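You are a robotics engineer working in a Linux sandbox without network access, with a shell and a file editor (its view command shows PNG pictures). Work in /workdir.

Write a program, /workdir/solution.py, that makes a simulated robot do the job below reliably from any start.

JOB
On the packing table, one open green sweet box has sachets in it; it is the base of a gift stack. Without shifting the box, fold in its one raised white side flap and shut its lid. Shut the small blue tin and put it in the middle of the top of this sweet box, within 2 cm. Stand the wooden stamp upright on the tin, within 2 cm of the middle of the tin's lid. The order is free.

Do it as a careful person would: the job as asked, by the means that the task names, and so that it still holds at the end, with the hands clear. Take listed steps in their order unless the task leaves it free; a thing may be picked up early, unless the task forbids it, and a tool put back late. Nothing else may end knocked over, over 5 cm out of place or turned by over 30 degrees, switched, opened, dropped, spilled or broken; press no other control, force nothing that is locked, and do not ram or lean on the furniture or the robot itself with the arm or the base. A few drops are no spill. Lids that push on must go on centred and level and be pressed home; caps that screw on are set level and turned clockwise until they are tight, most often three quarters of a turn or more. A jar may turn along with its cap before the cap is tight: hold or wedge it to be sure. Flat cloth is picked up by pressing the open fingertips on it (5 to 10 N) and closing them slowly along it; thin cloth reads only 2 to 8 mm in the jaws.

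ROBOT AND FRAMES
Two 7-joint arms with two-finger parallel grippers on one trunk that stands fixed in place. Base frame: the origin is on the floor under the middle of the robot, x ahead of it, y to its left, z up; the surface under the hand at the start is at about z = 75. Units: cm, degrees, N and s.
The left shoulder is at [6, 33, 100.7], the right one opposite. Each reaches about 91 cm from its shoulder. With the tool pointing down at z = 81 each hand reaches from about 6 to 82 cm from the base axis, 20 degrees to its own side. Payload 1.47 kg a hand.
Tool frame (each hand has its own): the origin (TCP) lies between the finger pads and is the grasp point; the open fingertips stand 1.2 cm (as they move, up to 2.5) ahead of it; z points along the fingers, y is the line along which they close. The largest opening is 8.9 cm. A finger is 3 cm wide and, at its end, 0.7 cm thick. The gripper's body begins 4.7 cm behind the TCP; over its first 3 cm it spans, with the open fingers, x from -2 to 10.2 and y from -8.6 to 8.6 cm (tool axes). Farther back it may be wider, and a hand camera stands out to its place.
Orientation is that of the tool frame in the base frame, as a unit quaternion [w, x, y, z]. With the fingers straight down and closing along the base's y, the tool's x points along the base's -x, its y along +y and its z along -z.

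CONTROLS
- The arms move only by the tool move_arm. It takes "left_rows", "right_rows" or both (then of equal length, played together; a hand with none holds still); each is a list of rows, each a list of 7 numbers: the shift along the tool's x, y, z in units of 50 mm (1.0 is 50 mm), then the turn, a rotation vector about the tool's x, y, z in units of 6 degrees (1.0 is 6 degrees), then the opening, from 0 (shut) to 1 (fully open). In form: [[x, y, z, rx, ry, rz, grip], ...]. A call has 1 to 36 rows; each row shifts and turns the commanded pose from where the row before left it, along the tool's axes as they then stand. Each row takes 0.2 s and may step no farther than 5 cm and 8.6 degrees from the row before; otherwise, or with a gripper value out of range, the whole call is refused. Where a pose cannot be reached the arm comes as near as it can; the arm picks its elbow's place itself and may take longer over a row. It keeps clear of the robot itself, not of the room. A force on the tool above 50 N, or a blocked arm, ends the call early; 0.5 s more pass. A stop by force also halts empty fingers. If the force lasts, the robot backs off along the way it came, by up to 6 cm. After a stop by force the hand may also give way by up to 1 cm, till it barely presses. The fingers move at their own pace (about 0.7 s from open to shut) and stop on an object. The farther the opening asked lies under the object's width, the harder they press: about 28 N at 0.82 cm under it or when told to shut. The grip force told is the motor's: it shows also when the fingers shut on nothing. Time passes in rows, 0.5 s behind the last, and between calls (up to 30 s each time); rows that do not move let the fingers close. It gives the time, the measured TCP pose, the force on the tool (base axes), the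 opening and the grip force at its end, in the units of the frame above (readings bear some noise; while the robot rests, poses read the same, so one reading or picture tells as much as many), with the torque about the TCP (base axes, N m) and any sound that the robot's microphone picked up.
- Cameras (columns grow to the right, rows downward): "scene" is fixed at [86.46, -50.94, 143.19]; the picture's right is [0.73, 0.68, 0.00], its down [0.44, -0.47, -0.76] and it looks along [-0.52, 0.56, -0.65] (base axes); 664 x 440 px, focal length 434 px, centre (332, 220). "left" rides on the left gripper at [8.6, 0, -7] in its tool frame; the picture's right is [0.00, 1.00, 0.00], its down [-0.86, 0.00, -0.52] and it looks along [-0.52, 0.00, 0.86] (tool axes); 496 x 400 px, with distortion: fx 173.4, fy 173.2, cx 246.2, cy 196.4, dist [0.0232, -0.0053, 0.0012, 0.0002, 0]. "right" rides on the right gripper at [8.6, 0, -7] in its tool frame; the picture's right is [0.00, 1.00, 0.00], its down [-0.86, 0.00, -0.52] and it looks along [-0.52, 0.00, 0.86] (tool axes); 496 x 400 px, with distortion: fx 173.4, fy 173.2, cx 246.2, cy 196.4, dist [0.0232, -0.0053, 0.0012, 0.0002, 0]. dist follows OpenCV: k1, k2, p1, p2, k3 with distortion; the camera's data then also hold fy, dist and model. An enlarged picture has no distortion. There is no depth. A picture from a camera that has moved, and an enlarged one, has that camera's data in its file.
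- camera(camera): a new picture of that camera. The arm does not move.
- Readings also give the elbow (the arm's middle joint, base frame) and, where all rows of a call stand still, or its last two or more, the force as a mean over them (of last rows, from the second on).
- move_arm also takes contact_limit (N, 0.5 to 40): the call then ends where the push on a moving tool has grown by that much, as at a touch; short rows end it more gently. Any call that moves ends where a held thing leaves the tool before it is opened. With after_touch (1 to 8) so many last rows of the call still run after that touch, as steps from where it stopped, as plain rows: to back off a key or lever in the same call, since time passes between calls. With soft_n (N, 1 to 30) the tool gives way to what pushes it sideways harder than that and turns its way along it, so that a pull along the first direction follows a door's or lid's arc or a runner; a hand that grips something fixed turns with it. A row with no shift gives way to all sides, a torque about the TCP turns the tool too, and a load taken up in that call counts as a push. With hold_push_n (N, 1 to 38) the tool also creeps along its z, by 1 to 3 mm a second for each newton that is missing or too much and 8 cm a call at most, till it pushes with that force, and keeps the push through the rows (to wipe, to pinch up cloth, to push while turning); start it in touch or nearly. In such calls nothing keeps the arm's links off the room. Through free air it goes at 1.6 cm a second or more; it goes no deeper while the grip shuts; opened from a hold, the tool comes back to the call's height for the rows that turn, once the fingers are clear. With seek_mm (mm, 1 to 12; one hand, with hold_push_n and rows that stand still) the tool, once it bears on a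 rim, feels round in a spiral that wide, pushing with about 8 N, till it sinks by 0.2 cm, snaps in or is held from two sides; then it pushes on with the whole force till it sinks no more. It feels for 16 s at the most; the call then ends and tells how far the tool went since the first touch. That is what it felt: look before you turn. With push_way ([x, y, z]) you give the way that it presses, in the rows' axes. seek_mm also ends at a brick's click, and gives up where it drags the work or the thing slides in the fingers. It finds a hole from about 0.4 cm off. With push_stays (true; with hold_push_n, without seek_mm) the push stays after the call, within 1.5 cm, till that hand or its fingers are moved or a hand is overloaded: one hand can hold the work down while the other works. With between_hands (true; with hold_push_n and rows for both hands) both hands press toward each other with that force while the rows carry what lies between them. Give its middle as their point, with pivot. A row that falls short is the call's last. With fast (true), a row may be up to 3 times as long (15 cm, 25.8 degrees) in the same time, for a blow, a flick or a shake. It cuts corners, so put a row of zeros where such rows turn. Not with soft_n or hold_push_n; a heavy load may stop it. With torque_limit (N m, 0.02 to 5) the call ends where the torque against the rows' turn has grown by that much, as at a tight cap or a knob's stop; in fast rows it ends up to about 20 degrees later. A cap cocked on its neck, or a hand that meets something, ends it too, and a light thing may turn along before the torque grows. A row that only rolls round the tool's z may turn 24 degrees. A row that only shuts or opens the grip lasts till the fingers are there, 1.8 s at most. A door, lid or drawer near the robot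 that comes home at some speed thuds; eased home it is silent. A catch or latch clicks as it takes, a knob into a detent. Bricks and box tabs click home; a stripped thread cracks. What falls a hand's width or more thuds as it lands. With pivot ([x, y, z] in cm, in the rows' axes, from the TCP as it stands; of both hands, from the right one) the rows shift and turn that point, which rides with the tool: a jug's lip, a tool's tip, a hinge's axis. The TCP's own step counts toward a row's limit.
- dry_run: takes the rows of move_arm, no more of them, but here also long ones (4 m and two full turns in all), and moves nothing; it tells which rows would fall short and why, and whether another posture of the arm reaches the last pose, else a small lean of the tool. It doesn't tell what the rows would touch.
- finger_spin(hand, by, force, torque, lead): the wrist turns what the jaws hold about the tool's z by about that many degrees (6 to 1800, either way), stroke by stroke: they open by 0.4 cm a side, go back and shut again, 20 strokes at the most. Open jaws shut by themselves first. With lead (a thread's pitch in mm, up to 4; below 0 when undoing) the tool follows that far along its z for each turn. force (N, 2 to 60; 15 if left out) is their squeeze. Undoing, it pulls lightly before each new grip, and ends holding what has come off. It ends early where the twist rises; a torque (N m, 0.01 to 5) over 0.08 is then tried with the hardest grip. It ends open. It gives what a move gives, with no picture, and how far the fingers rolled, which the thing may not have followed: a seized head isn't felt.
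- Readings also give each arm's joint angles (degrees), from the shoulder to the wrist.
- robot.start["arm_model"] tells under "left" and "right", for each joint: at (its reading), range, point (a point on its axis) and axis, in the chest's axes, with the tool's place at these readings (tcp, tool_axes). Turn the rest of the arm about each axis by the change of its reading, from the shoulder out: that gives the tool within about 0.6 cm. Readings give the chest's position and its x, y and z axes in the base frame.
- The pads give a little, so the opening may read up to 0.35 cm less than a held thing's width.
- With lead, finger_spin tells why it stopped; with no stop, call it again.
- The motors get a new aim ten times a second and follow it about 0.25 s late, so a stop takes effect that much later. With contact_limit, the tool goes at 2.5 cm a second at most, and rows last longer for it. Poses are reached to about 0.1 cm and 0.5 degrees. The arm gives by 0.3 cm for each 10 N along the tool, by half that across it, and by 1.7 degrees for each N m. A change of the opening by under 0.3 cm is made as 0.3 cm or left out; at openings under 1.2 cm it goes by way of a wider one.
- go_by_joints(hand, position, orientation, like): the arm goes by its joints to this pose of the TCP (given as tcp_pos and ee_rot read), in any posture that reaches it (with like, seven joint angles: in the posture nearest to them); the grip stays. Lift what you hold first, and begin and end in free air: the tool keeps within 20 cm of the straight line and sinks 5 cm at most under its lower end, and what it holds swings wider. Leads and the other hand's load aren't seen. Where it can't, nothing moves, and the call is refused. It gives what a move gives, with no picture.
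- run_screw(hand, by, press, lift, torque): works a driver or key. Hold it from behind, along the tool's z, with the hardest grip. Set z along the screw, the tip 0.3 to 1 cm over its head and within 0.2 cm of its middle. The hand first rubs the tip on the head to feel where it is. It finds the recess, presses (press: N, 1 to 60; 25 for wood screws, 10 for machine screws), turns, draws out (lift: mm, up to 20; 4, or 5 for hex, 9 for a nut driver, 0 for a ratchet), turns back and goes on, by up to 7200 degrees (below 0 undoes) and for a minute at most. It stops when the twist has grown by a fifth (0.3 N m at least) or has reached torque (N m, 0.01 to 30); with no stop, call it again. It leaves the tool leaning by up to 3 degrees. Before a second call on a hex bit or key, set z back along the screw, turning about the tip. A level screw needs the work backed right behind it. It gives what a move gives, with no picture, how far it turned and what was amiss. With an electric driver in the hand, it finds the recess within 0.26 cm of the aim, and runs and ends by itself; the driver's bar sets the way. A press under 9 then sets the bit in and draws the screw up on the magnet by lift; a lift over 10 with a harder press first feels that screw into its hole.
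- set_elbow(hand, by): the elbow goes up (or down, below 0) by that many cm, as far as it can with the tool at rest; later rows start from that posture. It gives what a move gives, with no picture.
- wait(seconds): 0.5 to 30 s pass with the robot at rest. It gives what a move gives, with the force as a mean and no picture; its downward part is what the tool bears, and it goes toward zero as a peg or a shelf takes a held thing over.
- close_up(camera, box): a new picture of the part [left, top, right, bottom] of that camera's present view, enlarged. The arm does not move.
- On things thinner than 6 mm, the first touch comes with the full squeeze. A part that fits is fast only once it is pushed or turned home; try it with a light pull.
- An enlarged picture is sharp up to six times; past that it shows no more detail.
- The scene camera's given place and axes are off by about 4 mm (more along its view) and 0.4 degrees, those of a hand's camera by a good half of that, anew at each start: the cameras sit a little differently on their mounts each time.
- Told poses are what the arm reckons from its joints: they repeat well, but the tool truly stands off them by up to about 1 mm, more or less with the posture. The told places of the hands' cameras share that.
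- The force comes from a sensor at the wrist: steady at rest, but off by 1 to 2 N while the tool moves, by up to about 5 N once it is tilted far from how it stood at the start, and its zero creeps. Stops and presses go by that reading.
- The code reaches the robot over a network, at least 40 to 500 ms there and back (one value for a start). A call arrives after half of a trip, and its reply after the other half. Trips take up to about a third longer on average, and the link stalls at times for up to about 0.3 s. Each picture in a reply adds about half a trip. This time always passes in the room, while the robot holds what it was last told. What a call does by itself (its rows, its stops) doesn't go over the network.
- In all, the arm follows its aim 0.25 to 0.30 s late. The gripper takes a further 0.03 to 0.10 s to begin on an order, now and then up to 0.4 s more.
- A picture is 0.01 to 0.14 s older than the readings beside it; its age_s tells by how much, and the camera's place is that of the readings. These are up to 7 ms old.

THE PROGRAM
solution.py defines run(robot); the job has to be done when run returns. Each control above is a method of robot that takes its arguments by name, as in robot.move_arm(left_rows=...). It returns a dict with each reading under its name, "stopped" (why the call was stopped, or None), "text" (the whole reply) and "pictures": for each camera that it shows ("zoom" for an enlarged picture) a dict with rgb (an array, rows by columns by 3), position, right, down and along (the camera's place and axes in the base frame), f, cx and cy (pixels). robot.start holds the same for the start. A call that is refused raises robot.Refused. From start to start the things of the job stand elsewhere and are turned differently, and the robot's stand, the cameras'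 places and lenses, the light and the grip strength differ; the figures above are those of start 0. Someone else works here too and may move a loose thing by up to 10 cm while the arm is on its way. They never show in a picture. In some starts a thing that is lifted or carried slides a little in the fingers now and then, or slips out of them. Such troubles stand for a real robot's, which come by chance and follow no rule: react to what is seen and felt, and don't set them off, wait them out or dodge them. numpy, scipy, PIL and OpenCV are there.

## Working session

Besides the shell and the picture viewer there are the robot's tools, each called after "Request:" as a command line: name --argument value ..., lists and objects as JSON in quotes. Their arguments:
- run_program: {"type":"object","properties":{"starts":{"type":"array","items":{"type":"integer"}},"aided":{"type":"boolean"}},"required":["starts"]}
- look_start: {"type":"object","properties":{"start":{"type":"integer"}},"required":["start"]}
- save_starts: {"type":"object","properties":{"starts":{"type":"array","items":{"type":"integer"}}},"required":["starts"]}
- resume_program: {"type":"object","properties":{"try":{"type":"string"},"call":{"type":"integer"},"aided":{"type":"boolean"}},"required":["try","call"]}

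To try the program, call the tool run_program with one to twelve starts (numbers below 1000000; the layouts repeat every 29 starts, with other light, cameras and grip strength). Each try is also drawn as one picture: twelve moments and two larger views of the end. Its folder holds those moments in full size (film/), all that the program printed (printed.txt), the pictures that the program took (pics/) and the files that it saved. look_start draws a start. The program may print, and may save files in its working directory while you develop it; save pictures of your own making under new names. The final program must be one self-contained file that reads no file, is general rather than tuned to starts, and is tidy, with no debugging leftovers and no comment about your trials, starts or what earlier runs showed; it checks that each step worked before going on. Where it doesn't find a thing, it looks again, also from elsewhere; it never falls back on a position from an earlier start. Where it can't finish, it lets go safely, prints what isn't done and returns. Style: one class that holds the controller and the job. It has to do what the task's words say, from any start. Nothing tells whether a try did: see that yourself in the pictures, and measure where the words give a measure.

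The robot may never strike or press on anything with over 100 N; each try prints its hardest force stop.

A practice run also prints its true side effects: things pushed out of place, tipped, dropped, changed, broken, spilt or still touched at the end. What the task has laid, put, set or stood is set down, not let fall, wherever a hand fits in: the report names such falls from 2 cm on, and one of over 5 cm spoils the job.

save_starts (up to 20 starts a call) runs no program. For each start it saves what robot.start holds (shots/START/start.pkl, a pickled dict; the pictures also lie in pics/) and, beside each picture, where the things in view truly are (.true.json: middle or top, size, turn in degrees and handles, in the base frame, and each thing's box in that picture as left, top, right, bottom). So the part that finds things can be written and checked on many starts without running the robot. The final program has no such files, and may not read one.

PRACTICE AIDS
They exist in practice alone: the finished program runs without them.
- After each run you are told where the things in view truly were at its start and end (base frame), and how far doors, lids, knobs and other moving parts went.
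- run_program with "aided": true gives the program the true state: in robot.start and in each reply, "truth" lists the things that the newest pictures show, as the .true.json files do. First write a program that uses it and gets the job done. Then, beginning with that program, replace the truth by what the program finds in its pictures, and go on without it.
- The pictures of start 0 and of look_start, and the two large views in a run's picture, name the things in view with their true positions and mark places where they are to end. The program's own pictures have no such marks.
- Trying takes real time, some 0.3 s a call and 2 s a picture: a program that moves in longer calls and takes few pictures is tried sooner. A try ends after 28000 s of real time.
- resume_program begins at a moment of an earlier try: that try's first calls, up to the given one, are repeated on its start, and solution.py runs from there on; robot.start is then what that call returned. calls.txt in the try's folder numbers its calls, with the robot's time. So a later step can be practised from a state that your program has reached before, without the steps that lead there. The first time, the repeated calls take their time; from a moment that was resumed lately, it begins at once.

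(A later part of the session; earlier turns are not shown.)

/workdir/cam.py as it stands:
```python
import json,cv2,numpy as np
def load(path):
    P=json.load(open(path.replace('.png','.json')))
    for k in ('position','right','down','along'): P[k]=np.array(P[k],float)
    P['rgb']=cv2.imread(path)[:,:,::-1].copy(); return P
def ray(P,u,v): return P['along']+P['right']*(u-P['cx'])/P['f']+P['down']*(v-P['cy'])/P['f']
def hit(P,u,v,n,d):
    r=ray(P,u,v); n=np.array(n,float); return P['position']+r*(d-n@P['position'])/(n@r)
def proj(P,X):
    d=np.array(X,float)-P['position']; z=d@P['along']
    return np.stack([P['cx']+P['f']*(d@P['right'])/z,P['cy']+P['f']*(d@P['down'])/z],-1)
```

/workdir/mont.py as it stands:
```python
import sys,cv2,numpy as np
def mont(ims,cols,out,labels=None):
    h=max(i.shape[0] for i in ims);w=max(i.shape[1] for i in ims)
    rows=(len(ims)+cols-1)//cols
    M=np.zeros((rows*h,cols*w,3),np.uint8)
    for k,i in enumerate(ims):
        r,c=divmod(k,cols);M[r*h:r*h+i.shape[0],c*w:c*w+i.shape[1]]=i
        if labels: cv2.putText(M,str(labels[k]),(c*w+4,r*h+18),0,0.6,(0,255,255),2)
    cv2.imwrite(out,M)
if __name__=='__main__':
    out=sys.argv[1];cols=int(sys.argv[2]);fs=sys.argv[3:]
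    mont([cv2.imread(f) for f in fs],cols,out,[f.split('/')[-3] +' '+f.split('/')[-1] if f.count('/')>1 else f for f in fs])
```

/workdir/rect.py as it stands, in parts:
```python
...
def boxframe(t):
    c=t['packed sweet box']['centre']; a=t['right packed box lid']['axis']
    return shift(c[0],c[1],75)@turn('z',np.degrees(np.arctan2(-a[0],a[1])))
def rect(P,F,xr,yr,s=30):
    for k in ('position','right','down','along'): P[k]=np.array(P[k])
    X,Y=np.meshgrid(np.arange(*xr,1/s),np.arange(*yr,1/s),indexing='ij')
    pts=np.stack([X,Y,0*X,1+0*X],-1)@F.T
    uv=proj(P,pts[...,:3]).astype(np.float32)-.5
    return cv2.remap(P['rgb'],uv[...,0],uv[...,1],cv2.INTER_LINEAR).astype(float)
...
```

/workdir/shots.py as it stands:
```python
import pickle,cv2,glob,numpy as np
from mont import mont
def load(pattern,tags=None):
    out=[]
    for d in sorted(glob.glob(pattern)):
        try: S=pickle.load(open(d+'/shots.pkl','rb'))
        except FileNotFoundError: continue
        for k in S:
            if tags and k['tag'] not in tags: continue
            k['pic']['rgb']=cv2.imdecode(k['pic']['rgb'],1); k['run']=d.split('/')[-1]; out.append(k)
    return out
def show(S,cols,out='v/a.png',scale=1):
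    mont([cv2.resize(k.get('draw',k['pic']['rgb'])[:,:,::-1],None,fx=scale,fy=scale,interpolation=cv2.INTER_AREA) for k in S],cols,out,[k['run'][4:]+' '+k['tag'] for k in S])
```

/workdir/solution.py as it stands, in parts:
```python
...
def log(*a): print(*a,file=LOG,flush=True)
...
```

View /workdir/v/a.png

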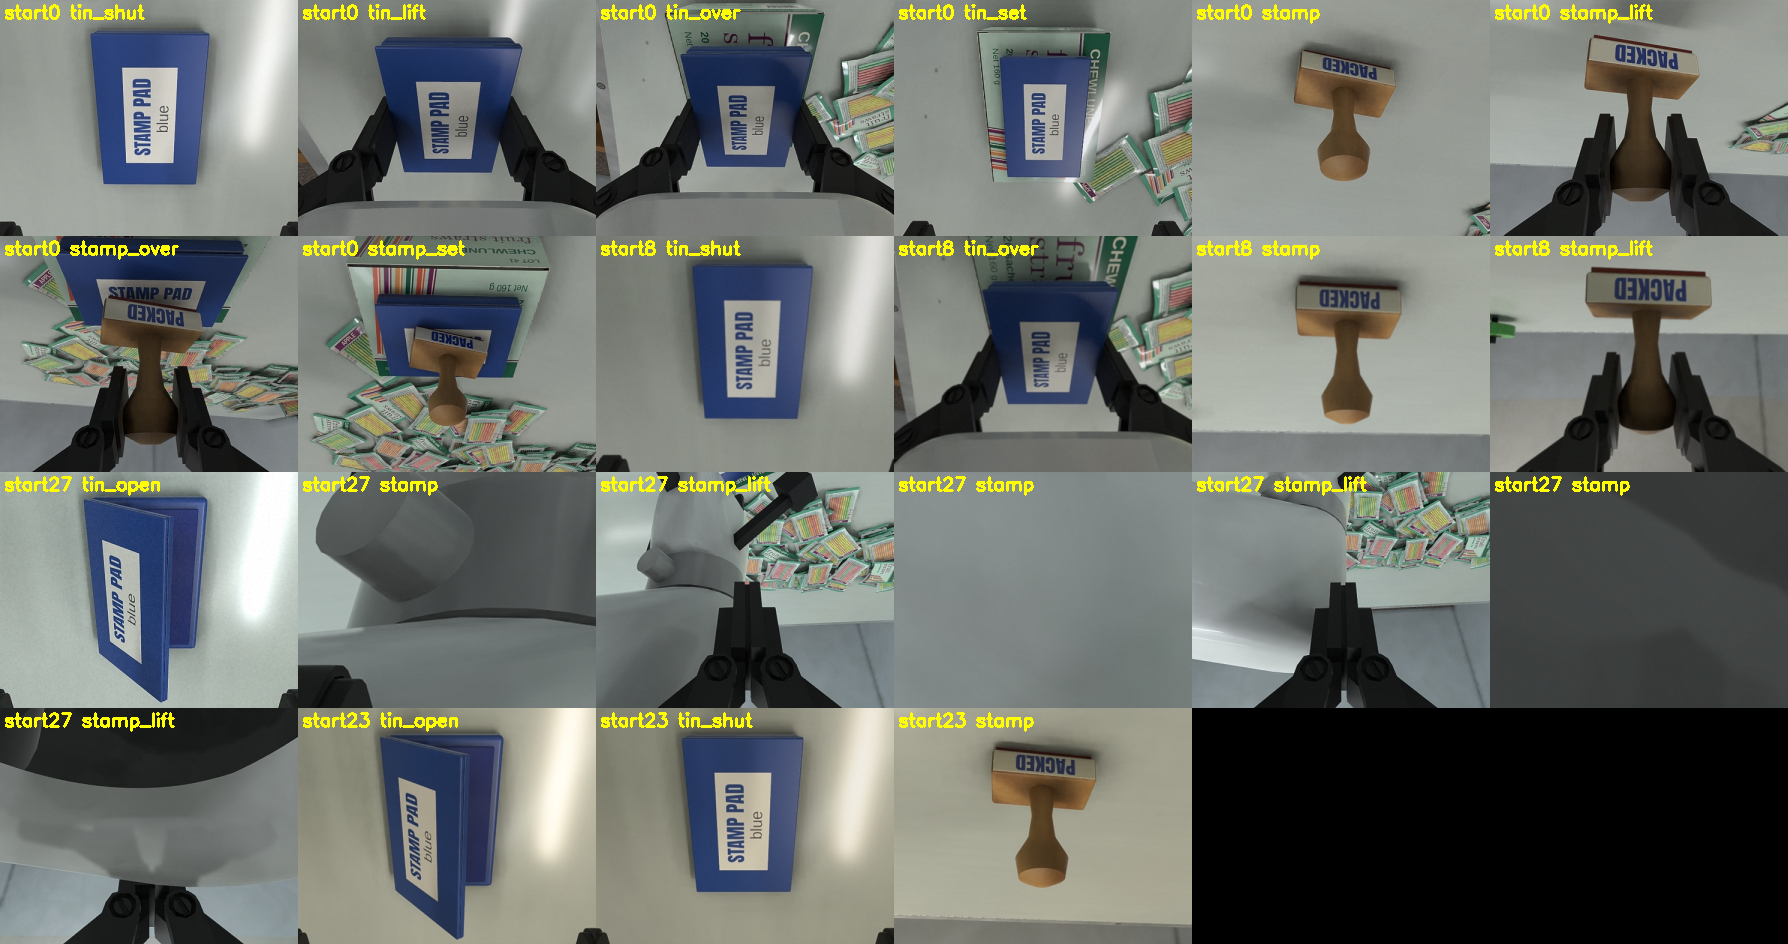

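```bash
cd /workdir
cat > see.py <<'E'
import cv2
import numpy as np
from numpy.linalg import inv, norm
from scipy.ndimage import map_coordinates
from scipy.optimize import least_squares, minimize
from scipy.spatial.transform import Rotation

TABLE = 75.0


def shift(x=0.0, y=0.0, z=0.0):
    pose = np.eye(4)
    pose[:3, 3] = x, y, z
    return pose


def turn(x=0.0, y=0.0, z=0.0):
    pose = np.eye(4)
    pose[:3, :3] = cv2.Rodrigues(np.radians([x, y, z], dtype=float))[0]
    return pose


def placed(pose, points):
    return np.asarray(points, float) @ pose[:3, :3].T + pose[:3, 3]


def block(low, high, spacing=np.inf):
    axes = [np.linspace(a, b, 2 + int(abs(b - a) / spacing)) for a, b in zip(low, high)]
    return np.stack(np.meshgrid(*axes), -1).reshape(-1, 3)


def lathe(*rings):
    angles = np.linspace(0, 2 * np.pi, 14, endpoint=False)
    return np.array([[r * np.cos(a), r * np.sin(a), z] for z, r in rings for a in angles])


class See:
    RIM, HINGE = 6.6, np.array([5.38, 0.0, 6.7])
    TIN_HINGE = shift(-3.6, 0, 1.3)
    TIN_PARTS = [block((-3.55, -5.45, 0), (3.55, 5.45, 1.3)), block((0, -5.55, 0), (7.2, 5.55, 0.38))]
    STAMP_PARTS = [block((-1.45, -2.93, 0.3), (1.45, 2.93, 1.9)), lathe((1.9, 0.78), (3.55, 0.59)),
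                   lathe((3.55, 0.59), (5.1, 0.77)), lathe((5.1, 0.77), (6.4, 1.47), (7.5, 1.27), (7.8, 0.3))]

    @staticmethod
    def view_of(picture):
        f, rgb = picture['f'], np.ascontiguousarray(picture['rgb'])
        lens = np.array([[f, 0, picture['cx'] - 0.5], [0, picture.get('fy', f), picture['cy'] - 0.5], [0, 0, 1]])
        if picture.get('dist') is not None:
            rgb = cv2.undistort(rgb, lens, np.array(picture['dist'], float))
        rgb = cv2.GaussianBlur(rgb.astype(np.float32), (0, 0), 0.8)
        light = rgb.sum(2)
        rgb *= 160 / np.median(rgb[light >= np.median(light)], axis=0).clip(1)
        axes = np.array([picture[k] for k in ('right', 'down', 'along')], float)
        return dict(rgb=rgb, eye=np.array(picture['position'], float), matrix=lens @ axes, f=f)

    @staticmethod
    def project(view, points):
        uvw = (points - view['eye']) @ view['matrix'].T
        return uvw[..., :2] / np.maximum(uvw[..., 2:], 0.5)

    @staticmethod
    def on_level(view, pixel, z):
        ray = inv(view['matrix']) @ [*pixel, 1]
        return view['eye'] + ray * (z - view['eye'][2]) / min(ray[2], -1e-3)

    # ---- box
    def box_contrasts(self, flap, lid):
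        """Pairs of points (more, less, channel) astride the box's edges."""
        hinge = shift(*self.HINGE) @ turn(y=lid)
        if lid > 40:
            tuck = hinge @ shift(-11.97, 0, -1.11) @ turn(y=-lid)
            edges = [(np.eye(4), (-5.3, -6.5, self.RIM), (-5.3, 6.5, self.RIM), (1, 0, 0), 0),
                     (tuck, (0, -5.5, 0), (0, 5.5, 0), (-1, 0, 0), 0)]
            for side, angle in ((-1, flap), (1, 0)):
                crease = shift(0, 7.15 * side, self.RIM) @ turn(x=-side * angle)
                edges += [(crease, (-3.7, -2.55 * side, 0), (3.5, -2.55 * side, 0), (0, -side, 0), 0),
                          (crease, (-4.4, -0.3 * side, 0), (-4.05, -2.2 * side, 0), (-1, 0, 0), 0),
                          (hinge, (-1, 7.15 * side, 0), (-9, 7.15 * side, 0), (0, -side, 0), 0)]
        else:
            edges = [(hinge, (-2.05, -7, 0), (-2.05, 7, 0), (1, 0, 0), 0),
                     (hinge, (0, -7, 0), (0, 7, 0), (1, 0, 0), 1)]
            for side in (-1, 1):
                edges += [(hinge, (-0.2, 7.15 * side, 0), (-1.8, 7.15 * side, 0), (0, side, 0), 1),
                          (hinge, (-2.6, 7.15 * side, 0), (-10.2, 7.15 * side, 0), (0, side, 0), 1)]
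            edges += [(hinge, (-10.55, 0, 0), (-10.55, 6.5, 0), (-1, 0, 0), 1)]
        more, less, channel = [], [], []
        for frame, start, end, way, kind in edges:
            line = np.linspace(start, end, 4 + int(norm(np.subtract(end, start))))
            for reach in (0.1, 0.25, 0.55):
                more.append(placed(frame, line - reach * np.array(way)))
                less.append(placed(frame, line + reach * np.array(way)))
                channel.append(np.full(len(line), kind))
        return np.vstack(more), np.vstack(less), np.concatenate(channel)

    def box_score(self, view, places, yaw, contrasts):
        if 'maps' not in view:
            logs = np.log(view['rgb'] + 10)
            view['maps'] = np.array([logs.mean(2) / 0.5, (logs[..., 1] - logs[..., 0]) / 0.12])
        more, less, channel = contrasts
        values = []
        for points in (more, less):
            uv = self.project(view, placed(turn(z=yaw), points) + places[:, None])
            index = [np.broadcast_to(channel, uv.shape[:2]), uv[..., 1], uv[..., 0]]
            values.append(map_coordinates(view['maps'], index, order=1, mode='nearest'))
        return np.tanh(values[0] - values[1]).mean(1)

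    def fit_box(self, view, around, span, flap, lid):
        contrasts = [c[2::5] for c in self.box_contrasts(flap, lid)]
        places = block((-span, -span, 0), (span, span, 0), 0.8)[::2] + [around[0], around[1], TABLE]
        starts = []
        for yaw in np.arange(-42, 73, 6):
            scores = self.box_score(view, places, yaw, contrasts)
            starts.append((scores.max(), *places[scores.argmax(), :2], yaw))

        def cost(p):
            return -self.box_score(view, np.array([[p[0], p[1], TABLE]]), p[2], self.box_contrasts(*angles(p)))[0]

        def angles(p):
            return (p[3], max(p[4], 41)) if lid > 40 else (0, min(p[4], 39))

        fits = []
        for _, *start in sorted(starts)[-2:]:
            start = np.array([*start, flap, lid], float)
            simplex = start + np.vstack([np.zeros(5), np.diag([0.4, 0.4, 3, 15, 4])])
            fits.append(minimize(cost, start, method='Nelder-Mead',
                                 options=dict(initial_simplex=simplex, xatol=0.05, fatol=1e-4)))
        best = min(fits, key=lambda fit: fit.fun)
        flap, lid = angles(best.x)
        return dict(pose=shift(*best.x[:2], TABLE) @ turn(z=best.x[2]), flap=flap, lid=lid, quality=-best.fun)
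E
cat > tbox.py <<'E'
import sys,time,json
from see import *
from shots import load
from rect import boxframe
s=See()
def yaw(T): return np.degrees(np.arctan2(T[1,0],T[0,0]))
for tag,fl,lid in (('box_open',15,66),('box_flap',15,66),('box_ajar',0,12),('box_shut',0,3),('survey',30,66)):
  for k in load('runs/01[12]*',[tag]):
    if k['cam']!='left': continue
    B=boxframe(k['truth']); v=s.view_of(k['pic']); t=time.time()
    r=s.fit_box(v,*(((52,18),22) if tag=='survey' else (B[:2,3]+[1.1,-.7],3)),fl,lid); E=inv(B)@r['pose']
    print(tag,k['run'][4:],E[:2,3].round(2),'yaw %.1f flap %.0f/%.0f lid %.1f/%.1f q %.2f t %.1f'%(yaw(E),r['flap'],k['truth']['right packed box right dust flap']['now'],r['lid'],k['truth']['right packed box lid']['now'],r['quality'],time.time()-t))
E
python tbox.py
```

```text
box_open start0 [ 0.07 -0.12] yaw 0.4 flap 23/30 lid 64.7/66.0 q 0.85 t 0.6
box_open start1 [-0.08  0.  ] yaw 0.2 flap 30/30 lid 66.3/66.0 q 0.84 t 0.8
box_open start12 [-0.14 -0.04] yaw -0.1 flap 29/30 lid 66.2/66.0 q 0.87 t 0.7
box_open start13 [0.02 0.03] yaw 0.0 flap 28/30 lid 65.6/66.0 q 0.86 t 0.7
box_open start2 [-0.22 -0.33] yaw -0.1 flap 29/30 lid 66.4/66.0 q 0.87 t 0.7
box_open start20 [0.04 0.01] yaw 0.5 flap 29/30 lid 66.0/66.0 q 0.87 t 0.6
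box_open start23 [ 0.22 -0.19] yaw 0.2 flap 27/30 lid 65.5/66.0 q 0.87 t 0.5
box_open start27 [ 0.01 -0.08] yaw 0.4 flap 31/30 lid 66.0/66.0 q 0.89 t 0.8
box_open start8 [0.08 0.04] yaw 0.5 flap 29/30 lid 66.0/66.0 q 0.89 t 0.5
box_flap start0 [ 0.15 -0.1 ] yaw 0.6 flap -10/-0 lid 64.8/66.0 q 0.85 t 0.5
box_flap start1 [-0.04 -0.01] yaw -0.3 flap -4/-0 lid 66.3/66.0 q 0.85 t 0.7
box_flap start12 [-0.11 -0.07] yaw -0.0 flap -8/-0 lid 66.1/66.0 q 0.88 t 0.7
box_flap start13 [0.03 0.01] yaw 0.1 flap -7/-0 lid 65.6/66.0 q 0.87 t 0.8
box_flap start2 [-0.21 -0.33] yaw -0.1 flap -5/-0 lid 66.4/66.0 q 0.87 t 0.8
box_flap start20 [-0.01  0.04] yaw 0.7 flap -6/-0 lid 66.0/66.0 q 0.87 t 0.7
box_flap start23 [ 0.23 -0.17] yaw -0.1 flap -10/-0 lid 65.5/66.0 q 0.87 t 0.7
box_flap start27 [ 0.   -0.12] yaw 0.7 flap -8/-0 lid 65.9/66.0 q 0.88 t 0.8
box_flap start8 [ 0.07 -0.02] yaw 0.5 flap -9/-0 lid 65.9/66.0 q 0.89 t 0.9
box_ajar start0 [ 0.04 -0.09] yaw 0.6 flap 0/-0 lid 12.0/11.7 q 0.69 t 0.5
box_ajar start1 [0.11 0.06] yaw -0.2 flap 0/-0 lid 10.2/11.1 q 0.71 t 0.5
box_ajar start12 [-0.1  -0.03] yaw -0.2 flap 0/-0 lid 11.5/11.7 q 0.72 t 0.5
box_ajar start13 [0.02 0.04] yaw 0.1 flap 0/-0 lid 12.0/12.2 q 0.72 t 0.5
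box_ajar start2 [-0.18 -2.97] yaw -0.5 flap 0/-0 lid 10.7/12.0 q 0.43 t 0.4
box_ajar start20 [0.07 0.06] yaw 0.6 flap 0/-0 lid 11.2/12.0 q 0.72 t 0.5
box_ajar start23 [ 0.24 -0.16] yaw -0.2 flap 0/-0 lid 11.6/12.0 q 0.72 t 0.5
box_ajar start27 [0.04 2.83] yaw 0.8 flap 0/-0 lid 11.0/11.8 q 0.45 t 0.4
box_ajar start8 [0.14 0.06] yaw 0.6 flap 0/-0 lid 11.3/12.0 q 0.71 t 0.5
box_shut start0 [ 0.06 -0.08] yaw 0.0 flap 0/-0 lid -1.0/-0.0 q 0.63 t 0.5
box_shut start1 [0.08 0.08] yaw 0.1 flap 0/-0 lid -0.1/1.0 q 0.72 t 0.5
box_shut start12 [-0.13 -0.04] yaw 0.0 flap 0/-0 lid 0.7/0.9 q 0.73 t 0.5
box_shut start13 [ 0.  -1.6] yaw -0.3 flap 0/-0 lid -0.5/0.9 q 0.50 t 0.5
box_shut start2 [-0.29 -0.39] yaw -0.7 flap 0/-0 lid 2.8/-0.0 q 0.67 t 0.6
box_shut start20 [0.05 0.06] yaw 0.8 flap 0/-0 lid -1.0/-0.0 q 0.71 t 0.6
box_shut start23 [ 0.25 -0.18] yaw -0.0 flap 0/-0 lid 0.2/0.9 q 0.73 t 0.5
box_shut start27 [ 0.04 -0.03] yaw 0.2 flap 0/-0 lid 0.3/0.9 q 0.73 t 0.5
box_shut start8 [0.07 0.03] yaw -0.4 flap 0/-0 lid 2.1/-0.0 q 0.67 t 0.8
survey start0 [ 0.24 -0.03] yaw 0.8 flap 22/30 lid 65.1/66.0 q 0.54 t 2.5
survey start1 [-0.01 -0.07] yaw 0.6 flap 25/30 lid 65.7/66.0 q 0.56 t 2.1
survey start12 [-0.14  0.03] yaw 0.2 flap 25/30 lid 65.9/66.0 q 0.50 t 1.5
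survey start13 [0.04 0.16] yaw 0.9 flap 25/30 lid 65.5/66.0 q 0.53 t 1.4
survey start2 [-0.43 -0.2 ] yaw 0.4 flap 23/30 lid 65.9/66.0 q 0.55 t 1.0
survey start20 [ 0.21 -0.01] yaw 1.1 flap 25/30 lid 65.8/66.0 q 0.62 t 1.4
survey start23 [0.24 0.27] yaw 1.5 flap 31/30 lid 64.2/66.0 q 0.37 t 1.1
survey start27 [ 0.01 -0.05] yaw 0.6 flap 28/30 lid 65.7/66.0 q 0.68 t 1.4
survey start8 [ 0.11 -0.  ] yaw 1.1 flap 23/30 lid 65.5/66.0 q 0.56 t 1.2
```

```bash
cd /workdir && python - <<'E'
s=open('see.py').read()
s=s.replace("def box_contrasts(self, flap, lid):","def box_contrasts(self, flap, lid, reaches=(0.1, 0.25, 0.55)):")
s=s.replace("for reach in (0.1, 0.25, 0.55):","for reach in reaches:")
s=s.replace("contrasts = [c[2::5] for c in self.box_contrasts(flap, lid)]","contrasts = self.box_contrasts(flap, lid, [0.6])")
s=s.replace("2.55 * side","2.6 * side").replace("sorted(starts)[-2:]","sorted(starts)[-3:]")
s+='''
    # ---- tin and stamp
    def parts(self, thing, pose, lid=0.0):
        if thing == 'stamp':
            return [placed(pose, part) for part in self.STAMP_PARTS]
        base, cover = self.TIN_PARTS
        return [placed(pose, base), placed(pose @ self.TIN_HINGE @ turn(y=-lid), cover)]

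    @staticmethod
    def blobs(view, thing):
        r, g, b = np.moveaxis(view['rgb'], 2, 0)
        if thing == 'tin':
            mask = (b - r > 0.2 * (b + r) + 4) & (b > 1.2 * g)
        else:
            mask = (r - b > 0.22 * (r + b) + 4) & (r > 1.17 * g)
        mask = cv2.morphologyEx(mask.astype(np.uint8), cv2.MORPH_OPEN, np.ones((2, 2), np.uint8), anchor=(0, 0)) if 0 else mask.astype(np.uint8)
        return [c[:, 0] for c in cv2.findContours(mask, cv2.RETR_EXTERNAL, cv2.CHAIN_APPROX_NONE)[0] if len(c) > 12]

    def outlines(self, view, thing, pose, lid):
        """The picture polygons of the thing's convex parts, and that of the stamp's pale label."""
        shapes = self.parts(thing, pose, lid)
        side = np.sign(placed(inv(pose), view['eye'])[0]) or 1
        if thing == 'stamp':
            shapes.append(placed(pose, block((1.45 * side, -2.9, 0.3), (1.45 * side, 2.9, 1.85))))
        hulls = []
        for shape in shapes:
            uv = self.project(view, shape)
            hulls.append(uv[cv2.convexHull(uv.astype(np.float32), returnPoints=False)[:, 0]])
        return (hulls[:-1], hulls[-1:]) if thing == 'stamp' else (hulls, [])

    def misfit(self, view, thing, pose, lid, points):
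        def outside(hull):
            normal = (np.roll(hull, -1, 0) - hull)[:, ::-1] * [1, -1]
            normal /= norm(normal, axis=1, keepdims=True) + 1e-9
            return (points @ normal.T - (hull * normal).sum(1)).max(1)

        hulls, labels = self.outlines(view, thing, pose, lid)
        gap = np.min([outside(hull) for hull in hulls], 0)
        for label in labels:
            gap = np.maximum(gap, -outside(label))
        return (gap + 0.5) * norm(pose[:3, 3] - view['eye']) / view['f']

    def fit_blob(self, view, thing, blob, pose, lid, free):
        """free: which of x, y, z, roll, pitch, yaw (base axes) and the lid's angle may change."""
        light = view['rgb'].max(2)
        hidden = light < 48
        shown = cv2.fillPoly(np.zeros(light.shape, np.uint8), [blob], 1) > 0
        covered = cv2.dilate((hidden & ~shown).astype(np.uint8), np.ones((5, 5), np.uint8),
                             borderType=cv2.BORDER_CONSTANT, borderValue=1)
        points = blob[covered[blob[:, 1], blob[:, 0]] == 0].astype(float)
        if len(points) < 10:
            return dict(pose=pose, lid=lid, quality=0.0)
        points = points[::1 + len(points) // 150]
        centre = placed(pose, (0, 0, self.MIDDLE[thing]))

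        def state(p):
            q = np.zeros(7)
            q[free] = p
            return shift(*(centre + q[:3])) @ turn(*(10 * q[3:6])) @ shift(*-centre) @ pose, max(0.0, lid + 10 * q[6])

        fit = least_squares(lambda p: np.r_[self.misfit(view, thing, *state(p), points), 0.03 * p], np.full(len(free), 0.01),
                            loss='soft_l1', f_scale=0.12, max_nfev=25, xtol=1e-3, ftol=1e-3)
        pose, lid = state(fit.x)
        model = np.zeros(light.shape, np.uint8)
        hulls, labels = self.outlines(view, thing, pose, lid)
        for value, group in ((1, hulls), (2, labels)):
            for hull in group:
                cv2.fillConvexPoly(model, np.int32(hull.clip(-2000, 2000) * 16), value, shift=4)
        agree = (shown & (model == 1)).sum()
        differ = (shown & (model == 0)).sum() + (~shown & ~hidden & (model == 1)).sum()
        return dict(pose=pose, lid=lid, quality=agree / max(1, agree + differ), seen=agree/max(1,(model==1).sum()))

    MIDDLE = dict(tin=1.0, stamp=3.0)

    def fit_resting(self, view, thing, blob, level):
        if thing == 'tin':
            rests = [(np.eye(4), lid, yaw) for lid, yaws in ((0, (0, 60, 120)), (50, (0, 90, 180, 270))) for yaw in yaws]
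        else:
            rests = [(np.eye(4), 0, yaw) for yaw in (0, 60, 120)]
            rests += [(rest, 0, yaw) for rest in (shift(z=1.46) @ turn(y=90), shift(z=3.35) @ turn(x=108)) for yaw in range(0, 360, 90)]
        fits = []
        for rest, lid, yaw in rests:
            middle = placed(turn(z=yaw) @ rest, (0, 0, self.MIDDLE[thing]))
            place = self.on_level(view, blob.mean(0), level + middle[2]) - middle
            fits.append(self.fit_blob(view, thing, blob, shift(*place) @ turn(z=yaw) @ rest, lid, [0, 1, 5, 6] if lid else [0, 1, 5]))
        return fits
'''
open('see.py','w').write(s)
E
python tbox.py | awk '$1!="box_open"' | cut -c1-100 | awk '{print}' | egrep "ajar|shut|survey" 
cat > tthing.py <<'E'
import sys,time,json
from see import *
from shots import load,show
s=See()
def yaw(T): return np.degrees(np.arctan2(T[1,0],T[0,0]))
def true(k,thing):
    t=k['truth']
    if thing=='tin':
        c=t['ink pad']['centre']; a=t['ink pad lid']['axis']; return shift(c[0],c[1],c[2]-.7)@turn(z=np.degrees(np.arctan2(a[0],-a[1])))
    c=t['rubber stamp']['centre']; return shift(c[0],c[1],c[2]-3.9)@turn(z=t['rubber stamp']['yaw']+90)
if __name__=='__main__':
 D=[]
 for tag in ('tin_open','tin_shut','tin_set','stamp','stamp_set','tin_lift','tin_over','stamp_lift','stamp_over'):
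  thing=tag.split('_')[0]
  for k in load('runs/01[12]*',[tag])[:7]:
    T=true(k,thing); v=s.view_of(k['pic']); t=time.time(); bl=s.blobs(v,thing)
    if not bl: print(tag,k['run'],'none'); continue
    c=s.project(v,placed(T,(0,0,s.MIDDLE[thing])))
    b=max(bl,key=lambda b:cv2.contourArea(b)/(1+(norm(b.mean(0)-c)/60)**2))
    if tag.endswith(('lift','over')): fits=[s.fit_blob(v,thing,b,shift(.4,-.3,.4)@T@turn(4,6,5),0,[0,1,2,3,4,5])]
    else: fits=s.fit_resting(v,thing,b,T[2,3])
    r=max(fits,key=lambda f:f['quality']); E=inv(T)@r['pose']
    print(tag,k['run'][4:],E[:3,3].round(2),'yaw %.1f tilt %.1f lid %.1f q %.2f seen %.2f t %.1f'%((yaw(E)+90)%180-90,np.degrees(np.arccos(min(1,E[2,2]))),r['lid'],r['quality'],r.get('seen',0),time.time()-t),' '.join('%d'%(100*f['quality']) for f in fits))
    im=v['rgb'].clip(0,255).astype(np.uint8); cv2.polylines(im,[b],True,(0,255,0))
    for h in sum(s.outlines(v,thing,r['pose'],r['lid']),[]): cv2.polylines(im,[np.int32(h)],True,(255,0,255))
    k['draw']=im; D.append(k)
 show(D[::3],6,scale=.6)
E
python tthing.py
```

```text
box_ajar start0 [ 0.04 -0.09] yaw 0.6 flap 0/-0 lid 12.0/11.7 q 0.69 t 0.4
box_ajar start1 [0.11 0.06] yaw -0.3 flap 0/-0 lid 10.2/11.1 q 0.71 t 0.3
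box_ajar start12 [-0.1  -0.03] yaw -0.2 flap 0/-0 lid 11.5/11.7 q 0.72 t 0.3
box_ajar start13 [0.02 0.04] yaw 0.1 flap 0/-0 lid 12.0/12.2 q 0.72 t 0.3
box_ajar start2 [-0.18 -0.35] yaw -0.2 flap 0/-0 lid 11.1/12.0 q 0.70 t 0.3
box_ajar start20 [0.07 0.06] yaw 0.6 flap 0/-0 lid 11.2/12.0 q 0.72 t 0.3
box_ajar start23 [ 0.24 -0.16] yaw -0.2 flap 0/-0 lid 11.6/12.0 q 0.72 t 0.3
box_ajar start27 [ 0.05 -0.03] yaw 0.6 flap 0/-0 lid 11.1/11.8 q 0.72 t 0.3
box_ajar start8 [0.14 0.06] yaw 0.6 flap 0/-0 lid 11.3/12.0 q 0.71 t 0.3
box_shut start0 [ 0.06 -0.08] yaw 0.0 flap 0/-0 lid -1.0/-0.0 q 0.63 t 0.3
box_shut start1 [0.08 0.08] yaw 0.1 flap 0/-0 lid -0.1/1.0 q 0.72 t 0.3
box_shut start12 [-0.13 -0.04] yaw 0.0 flap 0/-0 lid 0.7/0.9 q 0.73 t 0.3
box_shut start13 [0.02 0.02] yaw -0.1 flap 0/-0 lid -0.4/0.9 q 0.72 t 0.4
box_shut start2 [-0.25 -0.37] yaw -0.3 flap 0/-0 lid -0.7/-0.0 q 0.69 t 0.3
box_shut start20 [0.05 0.06] yaw 0.8 flap 0/-0 lid -1.0/-0.0 q 0.71 t 0.4
box_shut start23 [ 0.25 -0.18] yaw -0.0 flap 0/-0 lid 0.2/0.9 q 0.73 t 0.3
box_shut start27 [ 0.04 -0.03] yaw 0.2 flap 0/-0 lid 0.3/0.9 q 0.73 t 0.3
box_shut start8 [0.09 0.05] yaw 0.1 flap 0/-0 lid -0.9/-0.0 q 0.70 t 0.3
survey start0 [0.24 0.02] yaw 0.9 flap 23/30 lid 65.1/66.0 q 0.54 t 1.8
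survey start1 [-0.01 -0.05] yaw 0.6 flap 26/30 lid 65.8/66.0 q 0.56 t 1.8
survey start12 [-0.14  0.05] yaw 0.2 flap 26/30 lid 65.9/66.0 q 0.50 t 1.9
survey start13 [0.04 0.18] yaw 0.9 flap 26/30 lid 65.5/66.0 q 0.53 t 2.9
survey start2 [-0.44 -0.19] yaw 0.4 flap 24/30 lid 65.9/66.0 q 0.55 t 2.9
survey start20 [0.2  0.02] yaw 1.0 flap 26/30 lid 65.8/66.0 q 0.62 t 1.7
survey start23 [0.23 0.27] yaw 1.5 flap 31/30 lid 64.2/66.0 q 0.38 t 1.8
survey start27 [ 0.   -0.02] yaw 0.7 flap 30/30 lid 65.7/66.0 q 0.68 t 1.8
survey start8 [0.1  0.03] yaw 1.1 flap 24/30 lid 65.5/66.0 q 0.56 t 2.5
tin_open start0 [ 0.08 -0.33  0.  ] yaw 0.6 tilt 0.0 lid 48.8 q 0.96 seen 0.96 t 0.3 88 88 88 95 48 90 48
tin_open start1 [-0.06 -0.07  0.  ] yaw 0.8 tilt 0.0 lid 49.0 q 0.96 seen 0.97 t 0.2 88 88 88 96 56 90 47
tin_open start12 [0.1  0.16 0.  ] yaw 0.9 tilt 0.0 lid 49.2 q 0.97 seen 0.98 t 0.2 87 87 87 97 56 90 47
tin_open start13 [ 0.21 -0.28  0.  ] yaw 0.2 tilt 0.0 lid 48.7 q 0.95 seen 0.96 t 0.2 86 86 86 94 48 88 47
tin_open start2 [ 0.18 -0.17  0.  ] yaw 1.0 tilt 0.0 lid 48.7 q 0.94 seen 0.95 t 0.2 88 88 88 94 47 89 49
tin_open start20 [0.43 0.02 0.  ] yaw 0.2 tilt 0.0 lid 48.8 q 0.96 seen 0.98 t 0.2 85 85 85 96 48 89 47
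tin_open start23 [-0.09 -0.13  0.  ] yaw 0.4 tilt 0.0 lid 48.8 q 0.96 seen 0.97 t 0.2 85 85 85 96 54 89 50
tin_shut start0 [ 0.07 -0.25  0.  ] yaw -0.2 tilt 0.0 lid 0.0 q 0.96 seen 0.96 t 0.2 96 96 96 93 50 93 51
tin_shut start1 [-0.09 -0.    0.  ] yaw 0.1 tilt 0.0 lid 0.0 q 0.97 seen 0.97 t 0.2 96 96 96 93 61 93 51
tin_shut start12 [0.14 0.19 0.  ] yaw 0.5 tilt 0.0 lid 0.0 q 0.98 seen 0.98 t 0.2 97 97 97 93 61 93 51
tin_shut start13 [ 0.21 -0.19  0.  ] yaw -0.1 tilt 0.0 lid 0.0 q 0.96 seen 0.96 t 0.2 96 96 96 93 61 93 51
tin_shut start2 [ 0.16 -0.2   0.  ] yaw 0.1 tilt 0.0 lid 0.0 q 0.94 seen 0.94 t 0.2 94 94 94 89 60 89 51
tin_shut start2 [ 0.2  -0.32  0.  ] yaw 0.0 tilt 0.0 lid 0.0 q 0.95 seen 0.95 t 0.2 94 94 94 89 60 90 51
tin_shut start20 [0.43 0.17 0.  ] yaw 0.1 tilt 0.0 lid 0.0 q 0.99 seen 0.99 t 0.2 98 98 98 93 62 93 51
tin_set start0 [ 0.07 -0.29  0.  ] yaw 0.4 tilt 0.0 lid 0.0 q 0.52 seen 0.52 t 0.2 51 51 17 49 40 45 19
tin_set start1 [-0.09 -0.09  0.  ] yaw 0.5 tilt 0.0 lid 0.0 q 0.51 seen 0.51 t 0.2 51 51 24 48 30 46 48
tin_set start12 [0.24 0.15 0.  ] yaw 0.4 tilt 0.0 lid 0.0 q 0.48 seen 0.48 t 0.3 48 48 24 45 28 37 16
tin_set start13 [ 0.27 -0.13  0.  ] yaw 0.4 tilt 0.0 lid 0.0 q 0.97 seen 0.97 t 0.2 96 96 54 91 60 91 51
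tin_set start2 [ 0.24 -0.06  0.  ] yaw -0.3 tilt 0.0 lid 0.0 q 0.58 seen 0.58 t 0.2 57 57 29 49 37 51 31
tin_set start20 [0.38 0.14 0.  ] yaw 0.5 tilt 0.0 lid 0.0 q 0.62 seen 0.62 t 0.2 61 61 30 56 39 56 33
tin_set start23 [-0.1  -0.03  0.  ] yaw 0.8 tilt 0.0 lid 0.0 q 0.50 seen 0.50 t 0.2 50 50 23 47 46 40 35
stamp start0 [0.16 0.2  0.  ] yaw 0.7 tilt 0.0 lid 0.0 q 0.95 seen 0.95 t 0.3 94 94 94 71 20 23 30 44 45 34 42
stamp start1 [0.07 0.01 0.  ] yaw 0.3 tilt 0.0 lid 0.0 q 0.95 seen 0.95 t 0.4 94 94 94 78 39 22 39 42 58 40 42
stamp start12 [-0.17  0.06  0.  ] yaw 0.9 tilt 0.0 lid 0.0 q 0.92 seen 0.93 t 0.4 92 92 92 46 64 29 27 48 48 27 36
stamp start13 [-0.16 -0.04  0.  ] yaw 0.8 tilt 0.0 lid 0.0 q 0.91 seen 0.91 t 0.4 90 90 90 67 20 22 27 47 45 33 40
stamp start2 [-0.37  0.12  0.  ] yaw -0.2 tilt 0.0 lid 0.0 q 0.89 seen 0.89 t 0.8 88 88 88 81 39 22 38 42 38 42 42
stamp start20 [-0.45  0.25  0.  ] yaw 0.6 tilt 0.0 lid 0.0 q 0.94 seen 0.94 t 0.7 93 93 93 69 19 23 28 46 45 33 39
stamp start23 [-0.21 -0.14  0.  ] yaw 0.2 tilt 0.0 lid 0.0 q 0.96 seen 0.96 t 0.7 95 95 95 62 17 32 32 43 33 23 41
stamp_set start0 [0.12 0.15 0.  ] yaw -0.1 tilt 0.0 lid 0.0 q 0.92 seen 0.93 t 0.7 91 91 91 73 18 38 27 43 50 26 38
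stamp_set start1 [-2.16 -3.35  3.35] yaw -22.8 tilt 108.0 lid 0.0 q 0.62 seen 0.71 t 0.8 48 58 47 36 38 37 50 62 52 45 39
stamp_set start12 [-0.26  0.09  0.  ] yaw 1.3 tilt 0.0 lid 0.0 q 0.88 seen 0.88 t 0.3 87 87 87 70 22 23 29 47 49 34 36
stamp_set start13 [0.   0.04 0.  ] yaw 0.4 tilt 0.0 lid 0.0 q 0.87 seen 0.87 t 0.6 87 87 87 70 22 27 28 47 51 34 34
stamp_set start2 [0.03 0.14 0.  ] yaw 0.3 tilt 0.0 lid 0.0 q 0.90 seen 0.90 t 0.7 90 90 90 76 29 23 41 42 51 28 39
stamp_set start20 [-0.46  0.21  0.  ] yaw 0.6 tilt 0.0 lid 0.0 q 0.91 seen 0.91 t 0.7 90 90 90 71 23 30 30 46 50 34 34
stamp_set start23 [11.69  0.13  1.46] yaw 9.8 tilt 90.0 lid 0.0 q 0.34 seen 0.33 t 0.8 26 28 26 24 31 34 28 27 19 14 26
tin_lift start0 [ 0.09 -0.29 -0.14] yaw -0.1 tilt 0.2 lid 0.0 q 0.99 seen 0.99 t 0.0 98
tin_lift start1 [-0.12 -0.06 -0.04] yaw 0.2 tilt 0.6 lid 0.0 q 0.99 seen 0.99 t 0.0 98
tin_lift start12 [0.12 0.05 0.06] yaw 0.6 tilt 0.8 lid 0.0 q 0.97 seen 0.98 t 0.0 96
tin_lift start13 [ 0.21 -0.14 -0.15] yaw -0.0 tilt 0.1 lid 0.0 q 0.99 seen 0.99 t 0.0 99
tin_lift start2 [ 0.23 -0.25 -0.42] yaw 0.2 tilt 0.2 lid 0.0 q 0.99 seen 0.99 t 0.0 98
tin_lift start2 [ 0.17 -0.24 -0.41] yaw -0.3 tilt 0.4 lid 0.0 q 0.99 seen 0.99 t 0.0 98
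tin_lift start20 [0.39 0.12 0.12] yaw -0.1 tilt 1.1 lid 0.0 q 0.96 seen 0.97 t 0.0 96
tin_over start0 [ 0.06 -0.22 -0.17] yaw -0.1 tilt 0.4 lid 0.0 q 0.99 seen 0.99 t 0.0 98
tin_over start1 [-0.19 -0.01 -0.04] yaw -0.4 tilt 1.2 lid 0.0 q 0.98 seen 0.98 t 0.0 97
tin_over start12 [-0.05  0.23 -0.08] yaw -1.9 tilt 10.9 lid 0.0 q 0.62 seen 0.67 t 0.0 62
tin_over start13 [ 0.19 -0.22 -0.14] yaw -0.4 tilt 0.6 lid 0.0 q 0.98 seen 0.99 t 0.0 98
tin_over start2 [0.46 1.08 0.49] yaw 0.5 tilt 2.2 lid 0.0 q 0.92 seen 0.20 t 0.0 92
tin_over start2 [ 0.12 -0.19 -0.54] yaw -1.4 tilt 6.9 lid 0.0 q 0.64 seen 0.67 t 0.0 63
tin_over start20 [0.23 0.28 0.06] yaw -2.1 tilt 11.1 lid 0.0 q 0.62 seen 0.67 t 0.0 61
stamp_lift start0 [ 0.8   0.34 -0.41] yaw 2.0 tilt 1.2 lid 0.0 q 0.93 seen 0.94 t 0.1 92
stamp_lift start1 [ 0.35 -0.38  1.19] yaw -16.3 tilt 11.7 lid 0.0 q 0.34 seen 0.36 t 0.1 33
stamp_lift start12 [-1.52 -1.95  2.48] yaw -10.7 tilt 6.0 lid 0.0 q 0.16 seen 0.16 t 0.1 15
stamp_lift start13 [-1.49 -1.61  2.21] yaw -20.4 tilt 10.7 lid 0.0 q 0.20 seen 0.21 t 0.1 19
stamp_lift start2 [0.24 0.41 1.02] yaw 19.8 tilt 11.8 lid 0.0 q 0.31 seen 0.32 t 0.0 31
stamp_lift start20 [-1.66 -1.36  2.46] yaw -10.6 tilt 5.6 lid 0.0 q 0.19 seen 0.20 t 0.1 18
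stamp_lift start23 [0.63 0.14 0.57] yaw 35.0 tilt 21.6 lid 0.0 q 0.73 seen 0.89 t 0.1 72
stamp_over start0 [-0.    0.55  0.99] yaw 35.9 tilt 22.1 lid 0.0 q 0.38 seen 0.41 t 0.1 38
stamp_over start1 [-0.66  0.48  1.61] yaw 30.7 tilt 16.5 lid 0.0 q 0.32 seen 0.31 t 0.1 32
stamp_over start12 [-1.38 -1.95  2.49] yaw -9.3 tilt 5.7 lid 0.0 q 0.17 seen 0.17 t 0.1 16
stamp_over start13 [-0.86 -1.25  1.48] yaw -20.8 tilt 19.0 lid 0.0 q 0.13 seen 0.14 t 0.1 13
stamp_over start2 [-0.72 -0.22  2.13] yaw -0.7 tilt 10.3 lid 0.0 q 0.27 seen 0.27 t 0.1 26
stamp_over start20 [-1.8  -1.72  2.47] yaw -10.7 tilt 5.8 lid 0.0 q 0.16 seen 0.16 t 0.1 15
stamp_over start23 [-0.79 -0.1   0.05] yaw 9.1 tilt 10.2 lid 0.0 q 0.48 seen 0.46 t 0.1 48
```

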